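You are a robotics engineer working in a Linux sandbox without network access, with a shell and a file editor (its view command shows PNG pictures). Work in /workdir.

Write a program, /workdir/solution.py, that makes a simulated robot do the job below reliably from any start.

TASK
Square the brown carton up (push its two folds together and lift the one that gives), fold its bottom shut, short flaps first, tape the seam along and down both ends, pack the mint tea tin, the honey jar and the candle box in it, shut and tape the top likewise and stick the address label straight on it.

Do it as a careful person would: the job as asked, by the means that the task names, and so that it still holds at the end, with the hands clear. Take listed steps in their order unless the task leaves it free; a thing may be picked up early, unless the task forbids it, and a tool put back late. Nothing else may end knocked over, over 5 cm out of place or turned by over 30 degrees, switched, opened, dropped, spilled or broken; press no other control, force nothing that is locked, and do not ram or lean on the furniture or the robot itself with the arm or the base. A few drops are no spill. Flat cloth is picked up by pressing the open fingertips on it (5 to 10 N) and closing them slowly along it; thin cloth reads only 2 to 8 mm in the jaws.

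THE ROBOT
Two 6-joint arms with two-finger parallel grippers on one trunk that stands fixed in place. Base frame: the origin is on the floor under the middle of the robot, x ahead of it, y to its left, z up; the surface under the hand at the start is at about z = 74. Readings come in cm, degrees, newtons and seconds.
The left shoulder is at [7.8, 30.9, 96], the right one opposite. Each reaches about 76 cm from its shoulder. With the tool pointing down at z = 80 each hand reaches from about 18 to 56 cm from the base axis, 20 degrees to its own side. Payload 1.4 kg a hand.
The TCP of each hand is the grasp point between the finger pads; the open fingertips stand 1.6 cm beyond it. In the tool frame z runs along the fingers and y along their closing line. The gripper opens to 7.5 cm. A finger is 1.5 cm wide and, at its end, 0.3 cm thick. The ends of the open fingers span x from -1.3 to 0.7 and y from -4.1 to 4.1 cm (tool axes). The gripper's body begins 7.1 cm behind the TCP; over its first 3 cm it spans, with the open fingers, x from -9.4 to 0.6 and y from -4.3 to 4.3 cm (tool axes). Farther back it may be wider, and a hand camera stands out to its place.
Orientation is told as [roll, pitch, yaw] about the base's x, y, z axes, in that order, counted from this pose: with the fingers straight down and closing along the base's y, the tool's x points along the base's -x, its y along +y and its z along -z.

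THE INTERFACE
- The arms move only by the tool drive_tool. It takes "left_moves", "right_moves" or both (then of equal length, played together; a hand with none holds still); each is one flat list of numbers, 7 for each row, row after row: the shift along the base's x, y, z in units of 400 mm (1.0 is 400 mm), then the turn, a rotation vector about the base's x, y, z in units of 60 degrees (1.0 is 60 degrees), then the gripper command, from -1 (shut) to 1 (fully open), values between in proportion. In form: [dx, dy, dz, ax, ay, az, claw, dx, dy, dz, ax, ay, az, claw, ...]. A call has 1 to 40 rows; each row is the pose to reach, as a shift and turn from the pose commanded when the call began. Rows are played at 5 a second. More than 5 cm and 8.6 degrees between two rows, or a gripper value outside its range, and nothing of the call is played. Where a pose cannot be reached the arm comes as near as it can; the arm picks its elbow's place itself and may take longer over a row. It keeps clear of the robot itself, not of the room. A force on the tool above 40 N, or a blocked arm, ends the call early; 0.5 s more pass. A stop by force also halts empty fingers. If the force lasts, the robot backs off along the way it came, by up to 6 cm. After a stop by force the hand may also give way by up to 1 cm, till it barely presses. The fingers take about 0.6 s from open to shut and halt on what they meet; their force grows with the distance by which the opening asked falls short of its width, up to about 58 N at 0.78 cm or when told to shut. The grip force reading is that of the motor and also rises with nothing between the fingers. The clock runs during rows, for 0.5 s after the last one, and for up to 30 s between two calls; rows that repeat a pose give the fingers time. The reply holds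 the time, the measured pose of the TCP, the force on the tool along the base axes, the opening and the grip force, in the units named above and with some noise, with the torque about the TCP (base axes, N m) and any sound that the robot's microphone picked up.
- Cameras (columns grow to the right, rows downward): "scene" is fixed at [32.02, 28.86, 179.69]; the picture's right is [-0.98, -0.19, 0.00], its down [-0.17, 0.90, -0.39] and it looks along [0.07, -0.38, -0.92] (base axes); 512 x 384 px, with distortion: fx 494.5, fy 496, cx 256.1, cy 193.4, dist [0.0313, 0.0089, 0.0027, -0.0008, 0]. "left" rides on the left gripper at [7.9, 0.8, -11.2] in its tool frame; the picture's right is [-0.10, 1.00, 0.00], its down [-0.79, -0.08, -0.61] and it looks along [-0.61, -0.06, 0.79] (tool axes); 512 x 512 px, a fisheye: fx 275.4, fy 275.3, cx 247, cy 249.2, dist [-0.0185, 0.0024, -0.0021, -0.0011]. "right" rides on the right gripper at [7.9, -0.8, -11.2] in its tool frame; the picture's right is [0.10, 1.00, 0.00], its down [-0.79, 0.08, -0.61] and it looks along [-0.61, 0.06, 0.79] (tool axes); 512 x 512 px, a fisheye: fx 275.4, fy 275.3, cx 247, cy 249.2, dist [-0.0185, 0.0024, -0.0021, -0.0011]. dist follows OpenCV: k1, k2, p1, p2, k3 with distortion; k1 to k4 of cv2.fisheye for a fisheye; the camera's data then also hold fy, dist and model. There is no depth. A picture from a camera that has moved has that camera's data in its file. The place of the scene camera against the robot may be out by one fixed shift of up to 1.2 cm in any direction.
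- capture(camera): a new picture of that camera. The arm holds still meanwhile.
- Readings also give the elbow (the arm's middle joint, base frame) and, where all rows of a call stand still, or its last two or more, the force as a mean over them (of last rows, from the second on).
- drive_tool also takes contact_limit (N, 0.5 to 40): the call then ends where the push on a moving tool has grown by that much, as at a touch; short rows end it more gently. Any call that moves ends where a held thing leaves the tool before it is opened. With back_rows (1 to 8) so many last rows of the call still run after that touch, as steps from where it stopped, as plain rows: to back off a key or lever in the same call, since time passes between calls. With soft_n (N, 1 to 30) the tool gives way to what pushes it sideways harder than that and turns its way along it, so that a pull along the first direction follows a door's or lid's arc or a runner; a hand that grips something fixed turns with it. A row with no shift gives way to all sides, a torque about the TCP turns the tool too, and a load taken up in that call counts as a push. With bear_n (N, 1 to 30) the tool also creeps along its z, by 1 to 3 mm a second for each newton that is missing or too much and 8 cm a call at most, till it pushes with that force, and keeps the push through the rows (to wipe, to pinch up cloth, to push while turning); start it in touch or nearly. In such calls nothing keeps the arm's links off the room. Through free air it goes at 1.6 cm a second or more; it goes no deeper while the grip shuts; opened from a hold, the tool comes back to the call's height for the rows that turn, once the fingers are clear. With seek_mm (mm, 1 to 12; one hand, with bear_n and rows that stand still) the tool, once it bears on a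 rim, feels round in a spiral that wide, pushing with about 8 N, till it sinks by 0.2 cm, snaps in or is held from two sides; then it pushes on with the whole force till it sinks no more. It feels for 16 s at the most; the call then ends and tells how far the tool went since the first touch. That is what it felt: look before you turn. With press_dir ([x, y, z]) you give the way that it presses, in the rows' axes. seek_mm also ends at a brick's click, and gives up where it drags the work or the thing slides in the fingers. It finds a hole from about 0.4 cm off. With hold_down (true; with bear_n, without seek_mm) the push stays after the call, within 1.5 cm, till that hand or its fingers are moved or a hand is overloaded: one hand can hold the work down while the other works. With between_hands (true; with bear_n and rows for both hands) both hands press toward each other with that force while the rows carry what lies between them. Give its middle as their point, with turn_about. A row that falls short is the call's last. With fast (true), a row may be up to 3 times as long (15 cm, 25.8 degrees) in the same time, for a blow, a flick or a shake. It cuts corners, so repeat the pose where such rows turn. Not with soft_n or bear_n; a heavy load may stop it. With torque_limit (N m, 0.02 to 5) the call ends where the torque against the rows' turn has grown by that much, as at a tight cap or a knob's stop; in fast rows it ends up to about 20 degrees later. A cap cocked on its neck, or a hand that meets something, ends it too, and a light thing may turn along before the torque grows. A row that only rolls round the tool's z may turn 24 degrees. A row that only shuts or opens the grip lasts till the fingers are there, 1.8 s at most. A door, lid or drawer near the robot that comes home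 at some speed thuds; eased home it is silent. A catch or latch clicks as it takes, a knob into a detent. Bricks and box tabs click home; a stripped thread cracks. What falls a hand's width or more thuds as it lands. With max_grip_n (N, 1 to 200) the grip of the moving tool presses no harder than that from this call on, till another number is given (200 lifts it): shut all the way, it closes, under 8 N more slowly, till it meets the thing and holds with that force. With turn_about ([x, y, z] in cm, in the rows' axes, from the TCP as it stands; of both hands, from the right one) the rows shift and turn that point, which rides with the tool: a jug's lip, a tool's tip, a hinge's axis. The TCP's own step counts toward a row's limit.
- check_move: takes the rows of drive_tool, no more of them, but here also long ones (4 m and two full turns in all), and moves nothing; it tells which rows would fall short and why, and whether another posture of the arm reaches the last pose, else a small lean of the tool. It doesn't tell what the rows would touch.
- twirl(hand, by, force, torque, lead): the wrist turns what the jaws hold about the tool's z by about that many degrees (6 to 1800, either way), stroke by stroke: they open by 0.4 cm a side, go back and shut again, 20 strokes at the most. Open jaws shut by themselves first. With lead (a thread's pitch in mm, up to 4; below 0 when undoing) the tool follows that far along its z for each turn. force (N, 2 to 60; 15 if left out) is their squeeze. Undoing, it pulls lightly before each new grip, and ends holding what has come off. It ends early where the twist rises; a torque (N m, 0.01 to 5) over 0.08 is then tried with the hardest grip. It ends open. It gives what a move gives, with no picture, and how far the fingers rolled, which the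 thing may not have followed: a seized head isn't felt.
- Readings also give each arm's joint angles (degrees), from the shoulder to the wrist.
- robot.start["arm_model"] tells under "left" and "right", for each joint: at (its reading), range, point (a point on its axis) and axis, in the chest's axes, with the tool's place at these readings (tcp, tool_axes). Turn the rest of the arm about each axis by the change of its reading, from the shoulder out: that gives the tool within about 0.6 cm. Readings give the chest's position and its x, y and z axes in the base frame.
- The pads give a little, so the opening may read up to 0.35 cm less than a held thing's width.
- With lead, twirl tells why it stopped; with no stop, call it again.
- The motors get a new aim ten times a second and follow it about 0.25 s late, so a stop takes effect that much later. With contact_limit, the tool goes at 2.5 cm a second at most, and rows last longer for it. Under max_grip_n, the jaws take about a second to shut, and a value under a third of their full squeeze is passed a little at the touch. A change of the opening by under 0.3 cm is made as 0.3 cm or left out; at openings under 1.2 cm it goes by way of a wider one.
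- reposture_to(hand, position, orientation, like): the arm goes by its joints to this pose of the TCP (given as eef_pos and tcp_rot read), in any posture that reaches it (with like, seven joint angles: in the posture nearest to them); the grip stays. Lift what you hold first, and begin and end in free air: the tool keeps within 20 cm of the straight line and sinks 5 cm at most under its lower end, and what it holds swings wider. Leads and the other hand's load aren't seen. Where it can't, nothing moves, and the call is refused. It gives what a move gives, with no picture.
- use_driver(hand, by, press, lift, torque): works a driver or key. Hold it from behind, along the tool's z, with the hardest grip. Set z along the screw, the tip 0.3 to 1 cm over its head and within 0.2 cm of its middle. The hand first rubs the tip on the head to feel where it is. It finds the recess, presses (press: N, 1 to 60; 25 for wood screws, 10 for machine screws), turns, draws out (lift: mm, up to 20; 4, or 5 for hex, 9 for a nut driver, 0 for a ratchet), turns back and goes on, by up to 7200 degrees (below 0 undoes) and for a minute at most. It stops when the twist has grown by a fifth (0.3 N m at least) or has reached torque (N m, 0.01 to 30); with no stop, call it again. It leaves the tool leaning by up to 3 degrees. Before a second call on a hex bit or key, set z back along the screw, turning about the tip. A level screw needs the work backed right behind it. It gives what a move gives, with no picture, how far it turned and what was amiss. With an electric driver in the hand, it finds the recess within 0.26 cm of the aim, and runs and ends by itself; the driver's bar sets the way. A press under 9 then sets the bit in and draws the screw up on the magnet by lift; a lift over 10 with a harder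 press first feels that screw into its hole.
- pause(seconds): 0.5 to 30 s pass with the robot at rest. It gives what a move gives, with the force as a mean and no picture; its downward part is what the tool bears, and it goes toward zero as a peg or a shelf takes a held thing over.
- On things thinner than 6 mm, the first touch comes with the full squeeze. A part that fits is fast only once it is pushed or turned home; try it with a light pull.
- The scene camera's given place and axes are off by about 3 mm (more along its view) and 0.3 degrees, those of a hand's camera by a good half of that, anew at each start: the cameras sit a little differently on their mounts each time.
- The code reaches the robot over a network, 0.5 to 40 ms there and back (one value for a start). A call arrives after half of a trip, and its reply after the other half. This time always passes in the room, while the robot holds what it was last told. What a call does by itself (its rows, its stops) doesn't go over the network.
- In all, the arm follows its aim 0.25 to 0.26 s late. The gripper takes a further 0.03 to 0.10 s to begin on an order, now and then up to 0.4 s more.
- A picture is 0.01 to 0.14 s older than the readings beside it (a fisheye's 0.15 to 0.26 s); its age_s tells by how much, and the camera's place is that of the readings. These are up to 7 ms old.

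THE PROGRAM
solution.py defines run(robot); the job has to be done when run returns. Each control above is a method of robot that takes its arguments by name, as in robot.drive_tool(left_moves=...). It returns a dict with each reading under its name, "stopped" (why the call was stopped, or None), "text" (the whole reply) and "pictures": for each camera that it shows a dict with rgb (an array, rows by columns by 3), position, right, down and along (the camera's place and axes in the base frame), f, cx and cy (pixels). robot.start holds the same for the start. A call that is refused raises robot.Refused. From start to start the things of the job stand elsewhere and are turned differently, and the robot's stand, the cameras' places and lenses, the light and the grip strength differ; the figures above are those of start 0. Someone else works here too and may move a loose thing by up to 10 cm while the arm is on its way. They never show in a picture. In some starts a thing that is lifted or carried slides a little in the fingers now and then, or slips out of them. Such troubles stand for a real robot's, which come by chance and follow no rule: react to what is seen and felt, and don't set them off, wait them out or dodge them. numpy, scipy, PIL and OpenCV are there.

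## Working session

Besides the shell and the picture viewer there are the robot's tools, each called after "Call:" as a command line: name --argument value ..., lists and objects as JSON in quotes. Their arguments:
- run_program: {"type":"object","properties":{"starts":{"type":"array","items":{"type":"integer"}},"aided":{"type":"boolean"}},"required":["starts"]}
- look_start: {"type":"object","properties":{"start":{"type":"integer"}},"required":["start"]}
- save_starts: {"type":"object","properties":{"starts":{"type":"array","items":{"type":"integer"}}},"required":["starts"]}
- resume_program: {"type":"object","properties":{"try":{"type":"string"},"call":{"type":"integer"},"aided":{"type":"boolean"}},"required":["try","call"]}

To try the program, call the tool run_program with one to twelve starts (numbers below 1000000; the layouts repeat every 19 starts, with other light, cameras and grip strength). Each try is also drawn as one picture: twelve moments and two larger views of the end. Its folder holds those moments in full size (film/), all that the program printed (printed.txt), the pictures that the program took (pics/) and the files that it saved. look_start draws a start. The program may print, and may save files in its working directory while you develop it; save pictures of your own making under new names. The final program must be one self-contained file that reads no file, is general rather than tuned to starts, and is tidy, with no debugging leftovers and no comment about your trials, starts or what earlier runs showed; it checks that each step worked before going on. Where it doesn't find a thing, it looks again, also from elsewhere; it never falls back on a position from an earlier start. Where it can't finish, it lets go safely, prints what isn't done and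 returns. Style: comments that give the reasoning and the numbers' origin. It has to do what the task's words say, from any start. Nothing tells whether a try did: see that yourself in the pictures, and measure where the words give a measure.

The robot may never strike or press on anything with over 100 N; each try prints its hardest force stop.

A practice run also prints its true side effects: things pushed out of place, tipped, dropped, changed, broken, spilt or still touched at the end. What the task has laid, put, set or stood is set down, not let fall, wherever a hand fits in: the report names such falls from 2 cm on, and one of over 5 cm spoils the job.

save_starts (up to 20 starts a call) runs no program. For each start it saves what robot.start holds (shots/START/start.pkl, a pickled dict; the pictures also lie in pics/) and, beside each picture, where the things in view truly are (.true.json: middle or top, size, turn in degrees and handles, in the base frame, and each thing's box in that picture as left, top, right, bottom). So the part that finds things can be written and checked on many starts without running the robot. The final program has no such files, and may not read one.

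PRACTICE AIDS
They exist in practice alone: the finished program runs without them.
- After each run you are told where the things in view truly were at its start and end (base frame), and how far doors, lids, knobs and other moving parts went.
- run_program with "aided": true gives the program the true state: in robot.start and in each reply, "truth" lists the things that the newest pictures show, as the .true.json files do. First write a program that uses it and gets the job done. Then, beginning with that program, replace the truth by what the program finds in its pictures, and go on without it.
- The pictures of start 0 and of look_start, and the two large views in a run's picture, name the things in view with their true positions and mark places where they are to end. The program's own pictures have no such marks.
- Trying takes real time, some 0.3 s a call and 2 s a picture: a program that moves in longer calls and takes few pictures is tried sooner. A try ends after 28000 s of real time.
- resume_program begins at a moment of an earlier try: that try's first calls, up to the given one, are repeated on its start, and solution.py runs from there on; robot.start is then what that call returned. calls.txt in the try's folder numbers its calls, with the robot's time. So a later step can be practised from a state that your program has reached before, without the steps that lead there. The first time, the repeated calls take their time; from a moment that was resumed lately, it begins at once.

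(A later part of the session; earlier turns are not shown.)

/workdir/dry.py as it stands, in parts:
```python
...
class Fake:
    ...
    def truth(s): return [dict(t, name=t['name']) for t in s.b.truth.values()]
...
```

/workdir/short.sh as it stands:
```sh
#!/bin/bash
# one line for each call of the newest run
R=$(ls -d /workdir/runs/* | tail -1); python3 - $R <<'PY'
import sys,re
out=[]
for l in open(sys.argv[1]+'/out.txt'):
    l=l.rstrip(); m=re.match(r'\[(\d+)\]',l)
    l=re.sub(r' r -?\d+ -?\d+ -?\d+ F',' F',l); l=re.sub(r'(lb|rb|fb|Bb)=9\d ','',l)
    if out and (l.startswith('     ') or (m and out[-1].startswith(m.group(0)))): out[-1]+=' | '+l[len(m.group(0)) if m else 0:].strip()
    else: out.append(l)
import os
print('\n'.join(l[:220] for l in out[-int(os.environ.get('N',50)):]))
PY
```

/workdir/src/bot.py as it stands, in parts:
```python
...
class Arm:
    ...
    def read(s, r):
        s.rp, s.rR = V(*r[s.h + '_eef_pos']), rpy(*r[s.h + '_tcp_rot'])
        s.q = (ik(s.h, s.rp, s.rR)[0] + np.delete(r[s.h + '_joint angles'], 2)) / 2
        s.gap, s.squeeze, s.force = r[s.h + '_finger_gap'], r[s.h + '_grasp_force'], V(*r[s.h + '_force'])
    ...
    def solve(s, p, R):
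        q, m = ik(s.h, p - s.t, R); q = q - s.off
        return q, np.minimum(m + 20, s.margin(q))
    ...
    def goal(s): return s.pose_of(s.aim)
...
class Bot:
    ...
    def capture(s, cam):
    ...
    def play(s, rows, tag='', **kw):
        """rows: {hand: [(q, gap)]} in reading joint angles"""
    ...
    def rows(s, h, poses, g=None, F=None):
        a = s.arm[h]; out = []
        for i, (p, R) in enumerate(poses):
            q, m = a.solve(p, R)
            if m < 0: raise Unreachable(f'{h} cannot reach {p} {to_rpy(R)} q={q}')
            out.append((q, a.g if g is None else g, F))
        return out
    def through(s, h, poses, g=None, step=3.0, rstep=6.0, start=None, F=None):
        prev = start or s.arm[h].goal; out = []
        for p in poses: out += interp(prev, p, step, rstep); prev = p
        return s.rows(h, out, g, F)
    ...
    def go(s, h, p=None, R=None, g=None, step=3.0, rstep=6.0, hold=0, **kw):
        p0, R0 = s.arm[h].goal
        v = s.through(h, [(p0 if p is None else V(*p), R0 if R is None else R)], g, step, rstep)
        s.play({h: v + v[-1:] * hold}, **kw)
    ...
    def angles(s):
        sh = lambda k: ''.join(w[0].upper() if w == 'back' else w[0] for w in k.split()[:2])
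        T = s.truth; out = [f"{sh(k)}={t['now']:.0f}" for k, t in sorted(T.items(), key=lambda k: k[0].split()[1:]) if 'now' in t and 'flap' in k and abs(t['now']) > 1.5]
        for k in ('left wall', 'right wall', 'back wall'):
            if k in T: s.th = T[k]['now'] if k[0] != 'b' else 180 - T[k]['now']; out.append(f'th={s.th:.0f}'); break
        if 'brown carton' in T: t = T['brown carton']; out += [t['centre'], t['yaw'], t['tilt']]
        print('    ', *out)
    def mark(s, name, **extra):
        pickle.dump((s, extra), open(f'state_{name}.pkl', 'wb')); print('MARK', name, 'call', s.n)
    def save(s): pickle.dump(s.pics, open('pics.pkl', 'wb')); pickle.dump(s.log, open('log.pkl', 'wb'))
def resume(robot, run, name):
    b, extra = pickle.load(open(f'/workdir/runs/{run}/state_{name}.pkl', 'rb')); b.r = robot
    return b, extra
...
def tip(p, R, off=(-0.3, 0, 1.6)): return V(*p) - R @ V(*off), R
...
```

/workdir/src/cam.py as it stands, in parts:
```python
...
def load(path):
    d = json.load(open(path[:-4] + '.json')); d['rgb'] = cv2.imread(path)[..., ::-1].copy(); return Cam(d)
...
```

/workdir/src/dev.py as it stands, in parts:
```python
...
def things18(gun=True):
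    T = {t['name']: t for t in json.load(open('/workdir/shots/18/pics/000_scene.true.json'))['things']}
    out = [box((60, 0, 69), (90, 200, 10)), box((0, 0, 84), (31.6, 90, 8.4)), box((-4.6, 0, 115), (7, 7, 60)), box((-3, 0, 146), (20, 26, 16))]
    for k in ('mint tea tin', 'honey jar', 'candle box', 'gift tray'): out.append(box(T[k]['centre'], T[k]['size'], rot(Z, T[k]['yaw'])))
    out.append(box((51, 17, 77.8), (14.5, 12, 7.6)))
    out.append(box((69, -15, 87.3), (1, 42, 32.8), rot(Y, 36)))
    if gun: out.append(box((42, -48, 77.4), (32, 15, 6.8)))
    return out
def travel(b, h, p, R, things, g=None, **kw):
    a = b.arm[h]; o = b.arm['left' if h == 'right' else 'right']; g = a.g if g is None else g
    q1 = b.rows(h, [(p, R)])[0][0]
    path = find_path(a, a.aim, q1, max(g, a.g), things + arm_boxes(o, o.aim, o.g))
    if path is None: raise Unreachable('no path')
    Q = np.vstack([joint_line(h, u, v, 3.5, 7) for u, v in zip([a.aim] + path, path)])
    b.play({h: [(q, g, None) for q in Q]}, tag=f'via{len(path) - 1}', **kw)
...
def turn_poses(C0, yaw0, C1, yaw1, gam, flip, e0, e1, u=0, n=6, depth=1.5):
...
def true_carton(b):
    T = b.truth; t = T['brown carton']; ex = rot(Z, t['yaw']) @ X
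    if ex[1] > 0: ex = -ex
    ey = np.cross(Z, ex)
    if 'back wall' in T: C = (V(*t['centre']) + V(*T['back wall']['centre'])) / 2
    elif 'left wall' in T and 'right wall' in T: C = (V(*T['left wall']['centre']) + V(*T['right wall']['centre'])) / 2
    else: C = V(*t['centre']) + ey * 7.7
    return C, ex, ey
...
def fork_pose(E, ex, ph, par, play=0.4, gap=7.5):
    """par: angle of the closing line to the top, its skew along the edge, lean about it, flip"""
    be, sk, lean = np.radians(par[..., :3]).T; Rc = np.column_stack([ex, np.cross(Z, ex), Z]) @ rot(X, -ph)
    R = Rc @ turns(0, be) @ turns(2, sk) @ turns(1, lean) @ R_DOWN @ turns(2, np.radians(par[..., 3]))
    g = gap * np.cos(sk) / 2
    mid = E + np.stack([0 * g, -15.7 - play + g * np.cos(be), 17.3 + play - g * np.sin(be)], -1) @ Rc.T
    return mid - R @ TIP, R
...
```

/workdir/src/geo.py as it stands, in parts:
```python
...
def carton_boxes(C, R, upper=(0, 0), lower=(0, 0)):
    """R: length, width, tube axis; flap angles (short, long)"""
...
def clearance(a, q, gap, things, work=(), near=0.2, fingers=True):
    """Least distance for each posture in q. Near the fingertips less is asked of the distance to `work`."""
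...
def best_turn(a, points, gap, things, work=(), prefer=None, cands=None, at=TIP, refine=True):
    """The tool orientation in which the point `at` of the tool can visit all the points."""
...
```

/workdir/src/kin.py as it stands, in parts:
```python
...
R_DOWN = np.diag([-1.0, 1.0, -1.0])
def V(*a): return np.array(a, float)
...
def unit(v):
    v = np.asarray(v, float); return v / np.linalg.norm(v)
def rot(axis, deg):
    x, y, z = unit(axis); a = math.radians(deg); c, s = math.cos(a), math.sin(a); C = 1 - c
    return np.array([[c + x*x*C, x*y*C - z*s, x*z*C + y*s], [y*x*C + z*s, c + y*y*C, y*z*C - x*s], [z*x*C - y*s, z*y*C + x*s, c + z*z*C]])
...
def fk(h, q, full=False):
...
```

Call:
resume_program --try "062_start18" --call 186 --aided true

```text
start 18: the program ran to its end; ended at 436 s after 12 calls; force stops 0; side effects: none; picture: runs/063_start18/film.png
truly, at the start (base frame, cm): brown carton middle [40.7, -8.1, 74.2], turned -85.0 degrees; mint tea tin middle [31.5, 24.4, 78.0], turned -90.0 degrees; brown carton inside top [36.5, -8.5, 81.8], turned -85.0 degrees; honey jar middle [31.5, 17.0, 77.8], turned -90.0 degrees; candle box middle [31.5, 9.6, 77.1], turned 0.0 degrees; address label middle [49.4, 17.0, 81.5], turned -90.0 degrees; brown carton front bottom flap middle [32.1, -8.8, 74.2], turned to 0.0 degrees (shut 90.0, open 0.0); brown carton left bottom flap middle [32.2, -5.3, 74.8], turned to 0.0 degrees (shut 90.0, open 0.0); brown carton left wall middle [40.4, -4.6, 74.8], turned to 2.0 degrees (shut 90.0, open 0.0); brown carton back bottom flap middle [33.3, -23.8, 75.1], turned to 0.0 degrees (shut 90.0, open 0.0); brown carton back wall middle [41.9, -23.1, 75.1], turned to 178.0 degrees (shut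 90.0, open 0.0); brown carton left top flap middle [48.7, -4.0, 74.8], turned to 0.0 degrees (shut 90.0, open 0.0); brown carton front top flap middle [49.3, -7.4, 74.2], turned to 0.0 degrees (shut 90.0, open 0.0); brown carton back top flap middle [50.5, -22.4, 75.1], turned to 0.0 degrees (shut 90.0, open 0.0); gift tray middle [31.5, 17.0, 74.7], turned -90.0 degrees; leaflet middle [69.0, -15.0, 87.3], turned -90.0 degrees
truly, at the end (base frame, cm): brown carton middle [30.3, -13.2, 86.4], turned -96.0 degrees; mint tea tin middle [31.5, 24.4, 78.0], turned -90.0 degrees; brown carton inside top [38.0, -14.1, 90.6], turned -96.0 degrees; honey jar middle [31.5, 17.0, 77.8], turned -90.0 degrees; candle box middle [31.5, 9.6, 77.1], turned 0.0 degrees; address label middle [49.4, 17.0, 81.5], turned -90.0 degrees; brown carton back wall middle [45.5, -15.5, 86.4], turned to 92.5 degrees (shut 90.0, open 0.0); brown carton back bottom flap middle [41.7, -15.1, 91.2], turned to 90.4 degrees (shut 90.0, open 0.0); brown carton back top flap middle [45.6, -15.5, 77.8], turned to -0.2 degrees (shut 90.0, open 0.0); leaflet middle [69.0, -15.0, 87.3], turned -90.0 degrees; brown carton left bottom flap middle [38.6, -7.0, 90.2], turned to 98.8 degrees (shut 90.0, open 0.0); brown carton front bottom flap middle [34.1, -13.6, 91.2], turned to 90.4 degrees (shut 90.0, open 0.0); brown carton left wall middle [39.2, -3.3, 86.4], turned to 87.5 degrees (shut 90.0, open 0.0); brown carton left top flap middle [39.1, -3.3, 78.2], turned to 1.3 degrees (shut 90.0, open 0.0); gift tray middle [31.5, 17.0, 74.7], turned -90.0 degrees; brown carton front top flap middle [30.4, -13.2, 77.8], turned to 1.0 degrees (shut 90.0, open 0.0)
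truly, parts that move: brown carton front bottom flap turns from 90 (shut) to 0 (open) degrees: 0 at the start, 0 to 90.4 on the way, 90.4 at the end; brown carton left bottom flap turns from 90 (shut) to 0 (open) degrees: 0 at the start, 0 to 99 on the way, 98.8 at the end; brown carton left wall turns from 90 (shut) to 0 (open) degrees: 2 at the start, 2 to 87.5 on the way, 87.5 at the end; brown carton back bottom flap turns from 90 (shut) to 0 (open) degrees: 0 at the start, 0 to 90.4 on the way, 90.4 at the end; brown carton back wall turns from 90 (shut) to 0 (open) degrees: 178 at the start, 92.5 to 178 on the way, 92.5 at the end; brown carton left top flap turns from 90 (shut) to 0 (open) degrees: 0 at the start, 0 to 1.3 on the way, 1.3 at the end; brown carton front top flap turns from 90 (shut) to 0 (open) degrees: 0 at the start, 0 to 3.1 on the way, 1 at the end; brown carton back top flap turns from 90 (shut) to 0 (open) degrees: 0 at the start, -1.5 to 0 on the way, -0.2 at the end
wall 14
```

```bash
cd /workdir && ./short.sh
```

```text
(np.float64(17.33558182470185), np.float64(12.731163004280745), np.float64(1.6722806157998835), array([[ 20.,   0., -10., 180.], | [ 30.,   0., -10., 180.], | [ 50., -10.,   0., 180.], | [ 65., -20.,  20., 180.], | [ 70.
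[187] via0 r 29.3 -14.1 96.9 e -0.2 0.1 -0.0 F 2 3 1
[188]  r 29.3 -14.1 91.9 e -0.2 -0.1 -0.0 F 0 -0 2 | th=88 [26.9, -13.7, 86.4] -93.0 90
MARK fork call 188
[189]  r 32.0 -14.3 93.5 e 0.0 0.3 0.1 F -3 -3 -2 | th=88 [29.4, -13.2, 86.4] -96.0 90
[190]  r 34.9 -14.4 94.7 e 0.1 0.2 0.1 F -4 -3 -2 | th=88 [30.3, -13.2, 86.4] -96.0 90
[191]  r 37.6 -14.7 95.4 e 0.0 0.0 0.1 F -5 -4 -3 | th=88 [30.3, -13.2, 86.4] -96.0 90
[192]  r 40.3 -14.9 95.7 e 0.0 -0.0 0.0 F -5 -3 -2 | th=88 [30.3, -13.2, 86.4] -96.0 90
[193]  r 43.0 -15.1 95.8 e 0.1 -0.1 -0.0 F -4 -3 -2 | th=88 [30.3, -13.2, 86.4] -96.0 90
[194]  r 45.9 -15.5 95.5 e 0.1 -0.1 0.1 F -7 -2 -3 | th=88 [30.3, -13.2, 86.4] -96.0 90
[195]  r 48.7 -15.8 94.9 e 0.3 -0.1 0.1 F -8 -2 -2 | th=88 [30.3, -13.2, 86.4] -96.0 90
[196]  r 51.5 -16.1 93.8 e 0.1 -0.0 -0.1 F -5 -0 -2 | th=88 [30.3, -13.2, 86.4] -96.0 90
[197]  r 54.3 -16.4 92.2 e 0.1 -0.2 -0.3 F -9 -2 -2 | th=88 [30.3, -13.2, 86.4] -96.0 90
[198]  r 56.8 -16.7 90.2 e -0.1 -0.1 -0.3 F -9 -1 -2 | th=88 [30.3, -13.2, 86.4] -96.0 90
```

```bash
cd /workdir && cat > src/exp.py <<'E'
from dev import *
def run(robot):
    b, e = resume(robot, '063_start18', 'fork')
    try:
        a = b.arm['right']; T = things18(True); h = 'right'
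        C, ex, ey = true_carton(b); E = C + ey * 7.85; E[2] = 74; up = lambda p, d: (p[0] + Z * d, p[1])
        P = fork_pose(E, ex, 0, V(45, 0, -10, 180), 0, 4.0)
        b.go(h, *up(a.goal, 3)); b.go(h, *up(P, 3), g=4.6); b.go(h, *P, step=0.7, hold=2); b.angles()
        b.play({h: b.rows(h, [P] * 10, g=0, F=P[1][:, 2] * 1.0)}, max_grip_n=8); b.angles(); print(a.gap, a.squeeze)
        b.go(h, *up(P, 2), step=0.5); b.angles(); print(a.gap, a.squeeze)
        b.go(h, *up(P, 0), step=0.5, g=7.5); b.go(h, *up(P, 6))
        C, ex, ey = true_carton(b); E = C + ey * 7.85; E[2] = 74; Rc = np.column_stack([ex, ey, Z])
        K = lambda ph: E + Rc @ rot(X, -ph) @ V(0, -1.3, 17.3)
        s, R, m, c = best_turn(a, [K(0), K(15), K(35)], 0, T, carton_boxes(V(*C[:2], 86.4), Rc, (90, 90))); print(R, m, c)
        travel(b, h, *tip(K(0) + Z * 3, R), T + carton_boxes(V(*C[:2], 86.4), Rc, (90, 90)), g=0)
        b.go(h, *tip(K(0) + Z * 0.2, R), step=0.7); b.play({h: b.rows(h, [tip(K(0), R)] * 2, F=-Z * 5)}); b.angles()
        for ph in range(0, 40, 4):
            b.play({h: [b.rows(h, [tip(K(p), R)], F=-unit(K(p) - E) * (5 - p / 12))[0] for p in range(ph + 1, ph + 5)]}); b.angles()
    finally: b.save()
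E
python3 dry.py
```

```text
0.0 0.1
0.0 0.1
 [ 0.21  0.84  0.5 ]
 [ 0.18  0.47 -0.87]] 14.47214910556282 3.0719617407932094
DRY OK
```

Call:
resume_program --try "063_start18" --call 188 --aided true

```text
start 18: the program ran to its end; ended at 432 s after 5 calls; force stops 0; side effects: none; picture: runs/064_start18/film.png
truly, at the start (base frame, cm): brown carton middle [40.7, -8.1, 74.2], turned -85.0 degrees; mint tea tin middle [31.5, 24.4, 78.0], turned -90.0 degrees; brown carton inside top [36.5, -8.5, 81.8], turned -85.0 degrees; honey jar middle [31.5, 17.0, 77.8], turned -90.0 degrees; candle box middle [31.5, 9.6, 77.1], turned 0.0 degrees; address label middle [49.4, 17.0, 81.5], turned -90.0 degrees; brown carton front bottom flap middle [32.1, -8.8, 74.2], turned to 0.0 degrees (shut 90.0, open 0.0); brown carton left bottom flap middle [32.2, -5.3, 74.8], turned to 0.0 degrees (shut 90.0, open 0.0); brown carton left wall middle [40.4, -4.6, 74.8], turned to 2.0 degrees (shut 90.0, open 0.0); brown carton back bottom flap middle [33.3, -23.8, 75.1], turned to 0.0 degrees (shut 90.0, open 0.0); brown carton back wall middle [41.9, -23.1, 75.1], turned to 178.0 degrees (shut 90.0, open 0.0); brown carton left top flap middle [48.7, -4.0, 74.8], turned to 0.0 degrees (shut 90.0, open 0.0); brown carton front top flap middle [49.3, -7.4, 74.2], turned to 0.0 degrees (shut 90.0, open 0.0); brown carton back top flap middle [50.5, -22.4, 75.1], turned to 0.0 degrees (shut 90.0, open 0.0); gift tray middle [31.5, 17.0, 74.7], turned -90.0 degrees; leaflet middle [69.0, -15.0, 87.3], turned -90.0 degrees
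truly, at the end (base frame, cm): brown carton middle [28.2, -13.6, 86.4], turned -93.0 degrees; mint tea tin middle [31.5, 24.4, 78.0], turned -90.0 degrees; brown carton inside top [35.9, -14.0, 90.6], turned -93.0 degrees; honey jar middle [31.5, 17.0, 77.8], turned -90.0 degrees; candle box middle [31.5, 9.6, 77.1], turned 0.0 degrees; address label middle [49.4, 17.0, 81.5], turned -90.0 degrees; brown carton front bottom flap middle [32.0, -13.8, 91.2], turned to 90.4 degrees (shut 90.0, open 0.0); brown carton left bottom flap middle [36.1, -6.9, 90.2], turned to 98.8 degrees (shut 90.0, open 0.0); brown carton right bottom flap middle [35.6, -21.7, 90.5], turned to 94.9 degrees (shut 90.0, open 0.0); brown carton back bottom flap middle [39.7, -14.9, 91.2], turned to 90.4 degrees (shut 90.0, open 0.0); brown carton front top flap middle [28.1, -13.6, 77.8], turned to -1.4 degrees (shut 90.0, open 0.0); brown carton left wall middle [36.5, -3.2, 86.4], turned to 87.5 degrees (shut 90.0, open 0.0); brown carton right wall middle [35.2, -25.5, 86.4], turned to 87.5 degrees (shut 90.0, open 0.0); brown carton back wall middle [43.5, -15.1, 86.4], turned to 92.5 degrees (shut 90.0, open 0.0); brown carton left top flap middle [36.5, -3.3, 78.2], turned to 1.3 degrees (shut 90.0, open 0.0); brown carton right top flap middle [35.2, -25.5, 78.2], turned to -0.0 degrees (shut 90.0, open 0.0)
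truly, parts that move: brown carton front bottom flap turns from 90 (shut) to 0 (open) degrees: 0 at the start, 0 to 90.4 on the way, 90.4 at the end; brown carton left bottom flap turns from 90 (shut) to 0 (open) degrees: 0 at the start, 0 to 98.9 on the way, 98.8 at the end; brown carton left wall turns from 90 (shut) to 0 (open) degrees: 2 at the start, 2 to 87.5 on the way, 87.5 at the end; brown carton back bottom flap turns from 90 (shut) to 0 (open) degrees: 0 at the start, 0 to 90.4 on the way, 90.4 at the end; brown carton back wall turns from 90 (shut) to 0 (open) degrees: 178 at the start, 92.5 to 178 on the way, 92.5 at the end; brown carton left top flap turns from 90 (shut) to 0 (open) degrees: 0 at the start, 0 to 1.3 on the way, 1.3 at the end; brown carton front top flap turns from 90 (shut) to 0 (open) degrees: 0 at the start, -1.4 to 1.5 on the way, -1.4 at the end; brown carton back top flap turns from 90 (shut) to 0 (open) degrees: 0 at the start, -1.1 to 2 on the way, 1.4 at the end
EXC
wall 9
```

```bash
cd /workdir && ./short.sh
```

```text
[189]  r 29.3 -14.1 94.9 e 0.3 0.7 0.2 F 0 -0 -1
[190]  r 27.0 -14.0 94.0 e -0.3 -0.1 -0.4 F 0 1 1
[191]  r 27.0 -14.0 91.0 e -0.0 -0.0 -0.0 F 1 0 2 | th=88 [27.2, -13.4, 86.4] -94.0 90
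[192]  r 27.0 -14.0 91.0 e 0.7 -0.1 0.8 F -1 -0 3 gap 1.23 | Bt=2 th=88 [27.6, -13.5, 86.4] -94.0 90
1.23 3.1
[193]  r 27.0 -14.0 93.0 e 0.4 0.1 -0.6 F 1 -0 -3
   !! stopped in row 2 (right hand): the held thing left the tool; the commanded pose is now the measured one ['stopped in row 2 (right hand): the held thing left the tool; the commanded pose is now the measured one']
Traceback (most recent call last):
  File "solution.py", line 6, in run
    try: exp.run(robot) | ~~~~~~~^^^^^^^
  File "/workdir/src/exp.py", line 10, in run
    b.go(h, *up(P, 2), step=0.5); b.angles(); print(a.gap, a.squeeze)
    ~~~~^^^^^^^^^^^^^^^^^^^^^^^^
  File "/workdir/src/bot.py", line 121, in go
    s.play({h: v + v[-1:] * hold}, **kw)
    ~~~~~~^^^^^^^^^^^^^^^^^^^^^^^^^^^^^^
  File "/workdir/src/bot.py", line 101, in play
    raise Stopped(s.last['stopped'] or 'out of reach')
bot.Stopped: stopped in row 2 (right hand): the held thing left the tool; the commanded pose is now the measured one
```

```bash
cd /workdir && python3 - <<'E'
L=open('src/exp.py').read().split('\n')
i=[k for k,l in enumerate(L) if 'P = fork_pose' in l][0]
L[i:i+5]=["        b.go(h, *up(a.goal, 5))"]
open('src/exp.py','w').write('\n'.join(L))
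E
python3 dry.py
```

```text
 [ 0.21  0.84  0.5 ]
 [ 0.18  0.47 -0.87]] 14.47214910556282 3.0719617407932094
DRY OK
```

Call:
resume_program --try "063_start18" --call 188 --aided true

```text
start 18: the program ran to its end; ended at 444 s after 14 calls; force stops 0; side effects: none; picture: runs/065_start18/film.png
truly, at the start (base frame, cm): brown carton middle [40.7, -8.1, 74.2], turned -85.0 degrees; mint tea tin middle [31.5, 24.4, 78.0], turned -90.0 degrees; brown carton inside top [36.5, -8.5, 81.8], turned -85.0 degrees; honey jar middle [31.5, 17.0, 77.8], turned -90.0 degrees; candle box middle [31.5, 9.6, 77.1], turned 0.0 degrees; address label middle [49.4, 17.0, 81.5], turned -90.0 degrees; brown carton front bottom flap middle [32.1, -8.8, 74.2], turned to 0.0 degrees (shut 90.0, open 0.0); brown carton left bottom flap middle [32.2, -5.3, 74.8], turned to 0.0 degrees (shut 90.0, open 0.0); brown carton left wall middle [40.4, -4.6, 74.8], turned to 2.0 degrees (shut 90.0, open 0.0); brown carton back bottom flap middle [33.3, -23.8, 75.1], turned to 0.0 degrees (shut 90.0, open 0.0); brown carton back wall middle [41.9, -23.1, 75.1], turned to 178.0 degrees (shut 90.0, open 0.0); brown carton left top flap middle [48.7, -4.0, 74.8], turned to 0.0 degrees (shut 90.0, open 0.0); brown carton front top flap middle [49.3, -7.4, 74.2], turned to 0.0 degrees (shut 90.0, open 0.0); brown carton back top flap middle [50.5, -22.4, 75.1], turned to 0.0 degrees (shut 90.0, open 0.0); gift tray middle [31.5, 17.0, 74.7], turned -90.0 degrees; leaflet middle [69.0, -15.0, 87.3], turned -90.0 degrees
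truly, at the end (base frame, cm): brown carton middle [43.0, -13.7, 89.5], turned -91.0 degrees; mint tea tin middle [31.5, 24.4, 78.0], turned -90.0 degrees; brown carton inside top [47.2, -13.8, 81.9], turned -91.0 degrees; honey jar middle [31.5, 17.0, 77.8], turned -90.0 degrees; candle box middle [31.5, 9.6, 77.1], turned 0.0 degrees; address label middle [49.4, 17.0, 81.5], turned -90.0 degrees; brown carton front bottom flap middle [47.7, -13.8, 85.7], turned to 90.4 degrees (shut 90.0, open 0.0); brown carton right bottom flap middle [46.9, -21.5, 81.7], turned to 94.0 degrees (shut 90.0, open 0.0); brown carton back bottom flap middle [47.7, -14.4, 78.0], turned to 90.4 degrees (shut 90.0, open 0.0); brown carton left bottom flap middle [47.0, -6.7, 82.0], turned to 97.5 degrees (shut 90.0, open 0.0); brown carton right wall middle [42.7, -25.2, 81.8], turned to 87.5 degrees (shut 90.0, open 0.0); brown carton front top flap middle [34.3, -13.5, 89.5], turned to 0.8 degrees (shut 90.0, open 0.0); brown carton back wall middle [42.9, -14.3, 74.2], turned to 92.5 degrees (shut 90.0, open 0.0); brown carton left wall middle [43.2, -2.8, 81.8], turned to 87.5 degrees (shut 90.0, open 0.0); brown carton right top flap middle [34.4, -25.0, 81.9], turned to -0.0 degrees (shut 90.0, open 0.0); leaflet middle [69.0, -15.0, 87.3], turned -90.0 degrees
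truly, parts that move: brown carton front bottom flap turns from 90 (shut) to 0 (open) degrees: 0 at the start, 0 to 90.4 on the way, 90.4 at the end; brown carton left bottom flap turns from 90 (shut) to 0 (open) degrees: 0 at the start, 0 to 98.9 on the way, 97.5 at the end; brown carton left wall turns from 90 (shut) to 0 (open) degrees: 2 at the start, 2 to 87.5 on the way, 87.5 at the end; brown carton back bottom flap turns from 90 (shut) to 0 (open) degrees: 0 at the start, 0 to 90.4 on the way, 90.4 at the end; brown carton back wall turns from 90 (shut) to 0 (open) degrees: 178 at the start, 92.5 to 178 on the way, 92.5 at the end; brown carton left top flap turns from 90 (shut) to 0 (open) degrees: 0 at the start, 0 to 1.3 on the way, 1.3 at the end; brown carton front top flap turns from 90 (shut) to 0 (open) degrees: 0 at the start, 0 to 1.5 on the way, 0.8 at the end; brown carton back top flap turns from 90 (shut) to 0 (open) degrees: 0 at the start, -1.1 to 2.7 on the way, 1.2 at the end
wall 24
```

```bash
cd /workdir && ./short.sh
```

```text
[189]  r 29.3 -14.1 96.9 e 0.4 0.7 0.3 F -0 -1 -2
[[-0.02 -1.   -0.05]
 [-0.77 -0.02  0.64]
 [-0.64  0.05 -0.77]] 21.507057227452947 3.4446624755859374
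[190] via1 r 41.5 -16.0 95.3 e -0.7 -0.5 -0.2 F 0 1 1
[191]  r 41.5 -16.0 92.5 e -0.2 0.0 0.6 F 1 -2 7
[192]  r 41.5 -16.0 92.3 e -0.2 0.0 0.6 F 2 -2 12 | th=88 [27.3, -13.4, 86.4] -94.0 90
[193]  r 42.7 -16.0 92.4 e -0.6 -0.0 0.6 F -7 -1 6 | Bt=2 th=88 [27.9, -13.5, 86.7] -94.0 91
[194]  r 43.9 -16.1 92.3 e -0.6 0.1 0.7 F -5 -2 6 | Bt=2 th=88 [28.7, -13.5, 87.6] -94.0 95
[195]  r 45.1 -16.2 92.2 e -0.1 0.1 0.8 F -5 -2 5 | Bt=2 th=88 [30.0, -13.6, 88.8] -94.0 100
[196]  r 46.3 -16.3 92.0 e 0.1 0.1 0.9 F -5 -2 6 | Bt=3 th=88 [31.1, -13.7, 89.7] -94.0 104
[197]  r 47.4 -16.4 91.7 e 0.4 0.2 0.9 F -4 -1 4 | Bt=3 th=88 [32.5, -13.8, 90.6] -94.0 109
[198]  r 48.6 -16.5 91.4 e 0.6 0.2 0.9 F -4 -1 4 | Bt=3 th=88 [33.7, -13.8, 91.4] -94.0 113
[199]  r 49.7 -16.5 90.9 e 0.7 0.2 1.0 F -5 0 3 | Bt=3 th=88 [34.9, -13.9, 91.9] -94.0 117
[200]  r 50.8 -16.6 90.4 e -0.8 -0.0 -0.6 F -8 -0 -2 | Bt=3 th=88 [33.9, -14.6, 93.2] -85.0 130
[201]  r 51.9 -16.7 89.8 e -0.7 0.1 -0.5 F -7 -0 -2 | Bt=3 th=88 [37.7, -14.2, 93.6] -85.0 141
[202]  r 52.9 -16.8 89.1 e -1.1 0.2 -0.4 F -6 -1 0 | th=88 [43.0, -13.7, 89.5] -91.0 180
```

```bash
cd /workdir && cat cal.py; cat fitm.py | head -60; cat runs/004_start18/solution.py | head -70; ls runs/004_start18/pics | head -50 | tr '\n' ' '; cat lay.py over.py
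```

```text
import sys,pickle,copy; sys.path.insert(0,'src')
from cam import *
from scipy.optimize import least_squares
from scipy.ndimage import map_coordinates
np.set_printoptions(precision=2,suppress=True,linewidth=200)
def chans(rgb,sig):
    x=cv2.GaussianBlur(rgb.astype(np.float32),(0,0),sig)+2; L=np.log(x)
    a=L[...,0]-L[...,1]; b=L[...,1]-L[...,2]
    ok=((a+b)>0.3)&(x[...,0]>55)&(a-0.45*b<0.25)
    return a-0.45*b,L[...,1],ok
def flat_model(C,yaw):
    ex=rot(Z,yaw)@X; ey=np.cross(Z,ex)   # ex: toward right fold ; ey: away from the robot
    pts=[]
    def seg(a,b,kind,n):
        a=V(*a);b=V(*b)
        for t in np.linspace(0.06,0.94,n):
            p=a+(b-a)*t; d=unit(b-a); w=lambda v:ex*v[0]+ey*v[1]+Z*v[2]
            pts.append((V(C[0],C[1],0)+w(p),w(d),kind))
    E=12.3; zt=75.25
    zl=lambda u:74.7+(u+11)/15*0.55
    # counter-clockwise seen from above: inside on the left
    seg((-10.7,-E,zl(-10.7)),(3.7,-E,zt),0,14); seg((4.3,-E,zt),(25.7,-E,zt),0,22)
    seg((25.7,E,zt),(4.3,E,zt),0,22); seg((3.7,E,zt),(-10.7,E,zl(-10.7)),0,14)
    seg((26,-4.8,zt),(26,4.8,zt),0,10); seg((-11,4.8,74.7),(-11,-4.8,74.7),0,10)
    seg((4,-E,zt),(4,-4.8,zt),1,8); seg((4,4.8,zt),(4,E,zt),1,8)
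    for v in (-4.8,4.8):
        seg((-11,v,74.7),(4,v,zt),2,14); seg((4,v,zt),(26,v,zt),2,20)
    return np.array([p[0] for p in pts]),np.array([p[1] for p in pts]),np.array([p[2] for p in pts])
def moved(c,x):
    d=copy.copy(c); d.R=from_rotvec(x[3:6])@c.R; d.p=c.p+x[:3]; return d
def normals(c,P,D):
    u=c.project(P); t=c.project(P+0.05*D)-u; t/=np.linalg.norm(t,axis=1,keepdims=True)
    return u,np.stack([-t[:,1],t[:,0]],1)
def S(img,uv,order=1): return map_coordinates(img,[uv[...,1],uv[...,0]],order=order,mode='constant')
def fit(c,P,D,K):
    h,l,ok=chans(c.rgb,2.0); okf=cv2.erode(ok.astype(np.uint8),np.ones((5,5))).astype(np.float32)
    best=(-9,None); m=K==0
    g=np.arange(-10,10.1,1.0)
    u,n=normals(c,P[m],D[m])
    for a in g:
      for b in g:
        for e in np.arange(-6,6.1,2):
            x=np.r_[0,0,0,c.R@V(a,b,e)]; d=moved(c,x); u=d.project(P[m])
            o=np.rint(u+6*n).astype(int).clip(0,511); i=np.rint(u-6*n).astype(int).clip(0,511)
            sc=(np.clip(h[o[:,1],o[:,0]]-h[i[:,1],i[:,0]],-0.025,0.025)*okf[o[:,1],o[:,0]]*okf[i[:,1],i[:,0]]).sum()
            if sc>best[0]: best=(sc,x)
    x=best[1]
    for rng,sig in [(14,2),(9,1.5),(6,1.2),(3,1),(3,1)]:
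        h,l,ok=chans(c.rgb,sig); d=moved(c,x); u,n=normals(d,P,D)
        t=np.arange(-rng,rng+.01,.25); U=u[:,None]+n[:,None]*t[None,:,None]; nn=n[:,None]
        e=(S(h,U+1.5*nn)-S(h,U-1.5*nn))/0.012
        rid=(S(l,U+3*nn)+S(l,U-3*nn))/2-S(l,U)
        e=np.where((K==0)[:,None],e,np.where((K==1)[:,None],rid/0.1,rid/0.015))
        val=(S(okf,U+7*nn)>.99)&(S(okf,U-7*nn)>.99)
        e=e*val; j=e.argmax(1); w=e.max(1)>0.7
        if rng>9: w&=K<2
        tgt=U[np.arange(len(j)),j]; ww=np.where(K==0,0.6,1)[w]
        f=lambda x: np.r_[((moved(c,x).project(P[w])-tgt[w])*n[w]).sum(1)*ww,x[:3]*0.3]
        r=least_squares(f,x,loss='soft_l1' if rng>6 else 'cauchy',f_scale=rng/6); x=r.x
    return x,w,r.fun[:-3]
if __name__=='__main__':
    out={}
    for run in sys.argv[1:]:
        pics=pickle.load(open(f'runs/{run}/pics.pkl','rb')); P,D,K=flat_model((40.68,-8.1),-85.2); res=[]; ims=[]
        for pic,lg in pics[1:]:
            c=Cam(pic); x,w,r=fit(c,P,D,K); d=moved(c,x); h=lg['cam']; last=lg['last']
            p=V(*last[h+'_eef_pos']); R=rpy(*last[h+'_tcp_rot']); q=np.delete(last[h+'_joint angles'],2)
            dR=from_rotvec(x[3:]); pt=d.p+dR@(p-c.p)
            print(h[0],w.sum(),np.median(np.abs(r)).round(2),'q',q.round(0),'dtcp',pt-p,'rot(tool)',R.T@x[3:])
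            res.append(dict(h=h,q=q,p=p,R=R,dp=pt-p,w=x[3:],n=w.sum(),res=np.median(np.abs(r)),cmd=(lg['p'][h],lg['R'][h]),F=last[h+'_force'],T=last[h+'_torque'],camp=c.p,camR=c.R,x=x))
            im=c.rgb.copy()
            for u,k in zip(d.project(P),w): cv2.circle(im,tuple(np.rint(u).astype(int)),1,(0,255,0) if k else (0,0,255),-1)
            ims.append(im[::-1,::-1])
        pickle.dump(res,open(f'runs/{run}/cal.pkl','wb'))
        cv2.imwrite('v/a.png',np.vstack([np.hstack(ims[0:3]),np.hstack(ims[22:25])])[...,::-1])
import sys,pickle; sys.path.insert(0,'src')
from kin import *
from scipy.optimize import least_squares
np.set_printoptions(precision=2,suppress=True,linewidth=200)
def grav(h,q):
    p,R,pts,ax=fk(h,q,True)
    ms=[(1.2,(pts[1]+pts[2])/2,1),(1.0,(pts[2]+pts[3])/2,2),(0.45,pts[3],3),(0.35,pts[4],4),(0.75,pts[4]+R@V(0.5,0,6),5)]
    return np.array([sum(np.cross(c-pts[j],-Z*m*0.098)@ax[j] for m,c,k in ms if k>=j) for j in range(6)])
def fit(h,rs,use,show=True):
    Q=np.array([ik(h,r['p'],r['R'])[0] for r in rs]); E=np.array([ik(h,*r['cmd'])[0] for r in rs])-Q
    G=np.array([grav(h,q) for q in Q])
    names=dict(off=6,t=3,rb=3,cam=3,camp=3,sag=6,back=6,gain=6); sig=dict(off=20,t=20,rb=10,cam=1,camp=0.4,sag=5,back=2,gain=5)
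    def un(x):
        d={k:np.zeros(n) for k,n in names.items()}; i=0
        for k in use: d[k]=x[i:i+names[k]]; i+=names[k]
        return d
    def f(x):
        d=un(x); out=[]
        for r,q,e,g in zip(rs,Q,E,G):
            p,R=fk(h,q+d['off']+d['sag']*g+d['back']*np.sign(e)+d['gain']*(q-V(0,20,90,50,90,0))/100); b=V(6,30*SIDE[h],96); Rb=from_rotvec(d['rb'])
            p=b+Rb@(p-b)+d['t']+R@d['camp']; R=Rb@R@from_rotvec(d['cam'])
            out.append(np.r_[(p-r['p']-r['dp']),rotvec(R@(from_rotvec(r['w'])@r['R']).T)*0.4])
        return np.r_[np.ravel(out),np.concatenate([d[k]/sig[k]*0.2 for k in use])]
    s=least_squares(f,np.zeros(sum(names[k] for k in use)),loss='soft_l1',f_scale=0.4); d=un(s.x); r=s.fun[:6*len(rs)].reshape(-1,6)
    if show: print('  ',h,'rms',r.std(0)*[1,1,1,2.5,2.5,2.5],' '.join(f'{k}={d[k]}' for k in use))
    return d,r
if __name__=='__main__':
  for use in [['off'],['off','t'],['off','t','cam','camp'],['off','t','cam','camp','sag'],['off','t','cam','camp','back']]:
    print(use)
    for h in ('right','left'):
      for run in sys.argv[1:]:
        res=pickle.load(open(f'runs/{run}/cal.pkl','rb'))
        fit(h,[r for r in res if r['h']==h and r['n']>90],use)
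import sys; sys.path.insert(0, '/workdir/src')
def run(robot):
    import exp, time, contextlib, traceback
    t = time.time()
    with open('out.txt', 'w', buffering=1) as f, contextlib.redirect_stdout(f):
        try: exp.run(robot)
        except Exception: traceback.print_exc(file=f); sys.stderr.write('EXC\n')
    print('wall', round(time.time() - t))
000_left.json 000_left.png 000_right.json 000_right.png 000_scene.json 000_scene.png 002_scene.json 002_scene.png 004_right.json 004_right.png 007_right.json 007_right.png 009_right.json 009_right.png 011_right.json 011_right.png 014_right.json 014_right.png 016_right.json 016_right.png 018_right.json 018_right.png 021_right.json 021_right.png 023_right.json 023_right.png 025_right.json 025_right.png 028_right.json 028_right.png 030_right.json 030_right.png 033_right.json 033_right.png 035_right.json 035_right.png 038_right.json 038_right.png 040_right.json 040_right.png 043_right.json 043_right.png 045_right.json 045_right.png 048_right.json 048_right.png 050_right.json 050_right.png 053_right.json 053_right.png import sys, json, glob, cv2, numpy as np
sys.path.insert(0, 'src'); from kin import *
def truth(n):
    T = {}
    for f in glob.glob(f'/workdir/shots/{n}/pics/*.true.json'):
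        for t in json.load(open(f))['things']: T[t['name']] = t
    if 'brown carton' not in T:
        t = T.get('brown carton back wall') or T['brown carton left wall']; ey = -V(*t['axis']); ex = np.cross(ey, Z)
        T['brown carton'] = dict(centre=list(V(*t['centre']) - ex * (15.1 if 'back' in t['name'] else -3.5)), yaw=np.degrees(np.arctan2(ex[1], ex[0])))
    return T
if __name__ == '__main__':
    S = 2.6; ims = []
    for n in range(19):
        T = truth(n); im = np.full((200, 310, 3), 255, np.uint8)
        px = lambda p: (int((45 - p[1]) * S), int((85 - p[0]) * S))
        def rect(c, size, yaw, col):
            R = rot(Z, yaw); P = [px(V(*c[:2], 0) + R @ V(a * size[0] / 2, b * size[1] / 2, 0)) for a, b in ((1, 1), (1, -1), (-1, -1), (-1, 1))]
            cv2.polylines(im, [np.array(P)], True, col)
        for y in (0, -20): cv2.line(im, px((10, y)), px((85, y)), (220, 220, 220))
        for x in (20, 40, 60): cv2.line(im, px((x, 45)), px((x, -75)), (220, 220, 220))
        t = T['brown carton']; ex = rot(Z, t['yaw']) @ X; rect(V(*t['centre']) + ex * 7.5, (37, 24.6), t['yaw'], (0, 100, 180))
        for k, col in (('gift tray', (0, 0, 0)), ('mint tea tin', (0, 160, 0)), ('honey jar', (0, 180, 220)), ('candle box', (180, 0, 180)), ('address label', (200, 0, 0)), ('leaflet', (120, 120, 120)), ('red tape gun', (0, 0, 255))):
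            if k in T: rect(T[k]['centre'], T[k]['size'], T[k]['yaw'], col)
        cv2.putText(im, str(n), (3, 15), 0, 0.5, (0, 0, 0)); cv2.rectangle(im, (0, 0), (309, 199), (0, 0, 0)); ims.append(im)
    ims.append(ims[0] * 0)
    cv2.imwrite('v/a.png', np.vstack([np.hstack(ims[i:i + 5]) for i in range(0, 20, 5)]))
import sys,glob; sys.path.insert(0,'/workdir/src')
from dev import *
import cv2
run=sorted(glob.glob('/workdir/runs/*'))[-1]; pics=pickle.load(open(run+'/pics.pkl','rb'))
sel=[pics[int(i)] for i in sys.argv[1:]] or pics; out=[]
for c in sel:
    im=c.rgb[...,::-1].copy()
    for k,t in c.truth.items():
        if 'flap' in k and 'pivot' in t:
            ax=V(*t['axis']); pv=V(*t['pivot']); d=V(*t['centre'])-pv; d-=ax*(d@ax); pv=V(*t['centre'])-d; L=11.0 if k[:2] in('fr','ba') else 7.3
            pts=[pv-ax*L,pv+ax*L,pv+ax*L+2*d,pv-ax*L+2*d]
            for a,b_ in zip(pts,pts[1:]+pts[:1]):
                for uv in c.project(np.linspace(a,b_,25)):
                    if abs(uv).max()<2000: cv2.circle(im,tuple(np.round(uv).astype(int)),0,(0,255,0),-1)
    if c.name!='scene': im=im[::-1,::-1].copy()
    out.append(cv2.copyMakeBorder(im,0,512-im.shape[0],0,0,0))
cv2.imwrite('/workdir/v/a.png',np.hstack(out))
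```

```bash
cd /workdir && python3 - <<'E'
s=open('src/bot.py').read()
s=s.replace("def save(s): pickle.dump(s.pics","def save(s): s.mark('end'); pickle.dump(s.pics")
open('src/bot.py','w').write(s)
E
cat > src/exp.py <<'E'
from dev import *
def run(robot):
    b, e = resume(robot, '063_start18', 'fork')
    try:
        a = b.arm['right']; T = things18(True); h = 'right'
        L = pickle.load(open('/workdir/runs/065_start18/log.pkl', 'rb')); a.q = a.aim = L[-1][1]; a.cmd = fk(h, L[-1][2]); a.g = 0; b.n = 202
        C0 = V(42.95, -14, 81.85); b.go(h, a.goal[0] + V(-2, -3, 7)); b.angles()
        best = (-99,)
        for gam in range(-40, 41, 10):
            for flip in (1, -1):
                for e0 in (0, 10, 20):
                    P = turn_poses(C0, -91, V(39, -14, 0), -70, gam, flip, e0, 0, depth=3.5); P = [(p + Z * u, R) for (p, R, _, _), u in zip(P, (0, 4, 4, 2, 0, -2))]
                    P = [(P[0][0] - P[0][1][:, 2] * 7, P[0][1])] + P + [(P[-1][0] - Z * 5.1, P[-1][1])]
                    q, m = a.solve(np.array([p[0] for p in P]), np.array([p[1] for p in P]))
                    if m.min() > 0: best = max(best, (min(m.min(), 12) - e0 / 5 - abs(gam) / 10 + 3 * min(2, clearance(a, q, 4, T).min()), gam, flip, e0, m.min(), P))
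        print(best[:5]); P = best[5]
        travel(b, h, *P[0], T + carton_boxes(C0, rot(Z, -91) @ rot(X, -90), (90, 90)), g=4.5)
        b.go(h, *P[1], step=1.5, hold=1); b.go(h, g=0, hold=5, max_grip_n=25); b.angles()
        b.play({h: b.through(h, P[2:-1], step=1.5, rstep=4)}); b.angles(); b.go(h, *P[-1], step=0.8); b.angles()
        b.go(h, g=3, hold=2); b.go(h, a.goal[0] - a.goal[1][:, 2] * 7); b.angles()
        travel(b, h, V(25, -40, 100), R_DOWN, T + carton_boxes(V(39, -14, 79.2), rot(Z, -70), (0, 90)))
        b.capture('scene'); b.angles()
        for k in ('mint tea tin', 'honey jar', 'candle box', 'address label', 'label feeder', 'inside'): print(b.truth.get(k))
    finally: b.save()
E
python3 dry.py
```

```text
(np.float64(11.388275134989385), 0, -1, 20, np.float64(9.388275134989385))
{'name': 'mint tea tin', 'centre': [31.5, 24.4, 78.0], 'size': [5.0, 5.0, 6.8], 'yaw': -90.0, 'tilt': 0, 'foot_top_z': [74.6, 81.4]}
{'name': 'honey jar', 'centre': [31.5, 17.0, 77.8], 'size': [5.0, 5.0, 6.4], 'yaw': -90.0, 'tilt': 0, 'foot_top_z': [74.6, 81.0]}
{'name': 'candle box', 'centre': [31.5, 9.6, 77.1], 'size': [9.0, 4.6, 5.0], 'yaw': 0.0, 'tilt': 0, 'foot_top_z': [74.6, 79.6]}
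{'name': 'address label', 'centre': [49.4, 17.0, 81.5], 'size': [7.6, 11.4, 0.0], 'yaw': -90.0, 'tilt': 0, 'foot_top_z': [81.4, 81.6]}
None
{'name': 'brown carton inside', 'top': [34.6, -14.1, 90.6], 'size': [20.8, 13.8], 'yaw': -93.0}
MARK end call 212
DRY OK
```

Call:
resume_program --try "065_start18" --call 202 --aided true

```text
start 18: the program ran to its end; ended at 468 s after 10 calls; force stops 0; side effects: none; picture: runs/066_start18/film.png
truly, at the start (base frame, cm): brown carton middle [40.7, -8.1, 74.2], turned -85.0 degrees; mint tea tin middle [31.5, 24.4, 78.0], turned -90.0 degrees; brown carton inside top [36.5, -8.5, 81.8], turned -85.0 degrees; honey jar middle [31.5, 17.0, 77.8], turned -90.0 degrees; candle box middle [31.5, 9.6, 77.1], turned 0.0 degrees; address label middle [49.4, 17.0, 81.5], turned -90.0 degrees; brown carton front bottom flap middle [32.1, -8.8, 74.2], turned to 0.0 degrees (shut 90.0, open 0.0); brown carton left bottom flap middle [32.2, -5.3, 74.8], turned to 0.0 degrees (shut 90.0, open 0.0); brown carton left wall middle [40.4, -4.6, 74.8], turned to 2.0 degrees (shut 90.0, open 0.0); brown carton back bottom flap middle [33.3, -23.8, 75.1], turned to 0.0 degrees (shut 90.0, open 0.0); brown carton back wall middle [41.9, -23.1, 75.1], turned to 178.0 degrees (shut 90.0, open 0.0); brown carton left top flap middle [48.7, -4.0, 74.8], turned to 0.0 degrees (shut 90.0, open 0.0); brown carton front top flap middle [49.3, -7.4, 74.2], turned to 0.0 degrees (shut 90.0, open 0.0); brown carton back top flap middle [50.5, -22.4, 75.1], turned to 0.0 degrees (shut 90.0, open 0.0); gift tray middle [31.5, 17.0, 74.7], turned -90.0 degrees; leaflet middle [69.0, -15.0, 87.3], turned -90.0 degrees
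truly, at the end (base frame, cm): brown carton middle [45.2, -10.9, 79.0], turned -70.0 degrees; mint tea tin middle [31.5, 24.4, 78.0], turned -90.0 degrees; brown carton inside top [38.0, -13.6, 74.8], turned -70.0 degrees; honey jar middle [31.5, 17.0, 77.8], turned -90.0 degrees; candle box middle [31.5, 9.6, 77.1], turned 0.0 degrees; address label middle [49.4, 17.0, 81.5], turned -90.0 degrees; gift tray middle [31.5, 17.0, 74.7], turned -90.0 degrees; brown carton right top flap middle [41.9, -24.4, 87.2], turned to -0.0 degrees (shut 90.0, open 0.0); brown carton back top flap middle [31.0, -16.7, 87.6], turned to 1.1 degrees (shut 90.0, open 0.0); label feeder middle [52.0, 17.0, 77.7], turned -90.0 degrees; brown carton left top flap middle [34.3, -3.4, 87.2], turned to 1.3 degrees (shut 90.0, open 0.0); brown carton right wall middle [41.9, -24.4, 79.0], turned to 87.5 degrees (shut 90.0, open 0.0); red tape gun middle [41.9, -50.5, 76.9], turned 46.0 degrees; brown carton back wall middle [31.0, -16.8, 79.0], turned to 92.5 degrees (shut 90.0, open 0.0); brown carton left wall middle [34.2, -3.3, 79.0], turned to 87.5 degrees (shut 90.0, open 0.0); brown carton right bottom flap middle [40.4, -20.8, 74.8], turned to 92.9 degrees (shut 90.0, open 0.0)
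truly, parts that move: brown carton front bottom flap turns from 90 (shut) to 0 (open) degrees: 0 at the start, 0 to 90.4 on the way, 90.3 at the end; brown carton left bottom flap turns from 90 (shut) to 0 (open) degrees: 0 at the start, 0 to 98.9 on the way, 95.7 at the end; brown carton left wall turns from 90 (shut) to 0 (open) degrees: 2 at the start, 2 to 87.5 on the way, 87.5 at the end; brown carton back bottom flap turns from 90 (shut) to 0 (open) degrees: 0 at the start, 0 to 90.4 on the way, 90.4 at the end; brown carton back wall turns from 90 (shut) to 0 (open) degrees: 178 at the start, 92.5 to 178 on the way, 92.5 at the end; brown carton left top flap turns from 90 (shut) to 0 (open) degrees: 0 at the start, 0 to 1.3 on the way, 1.3 at the end; brown carton front top flap turns from 90 (shut) to 0 (open) degrees: 0 at the start, -14.1 to 4.6 on the way, 0.2 at the end; brown carton back top flap turns from 90 (shut) to 0 (open) degrees: 0 at the start, -1.1 to 2.7 on the way, 1.1 at the end
wall 29
```

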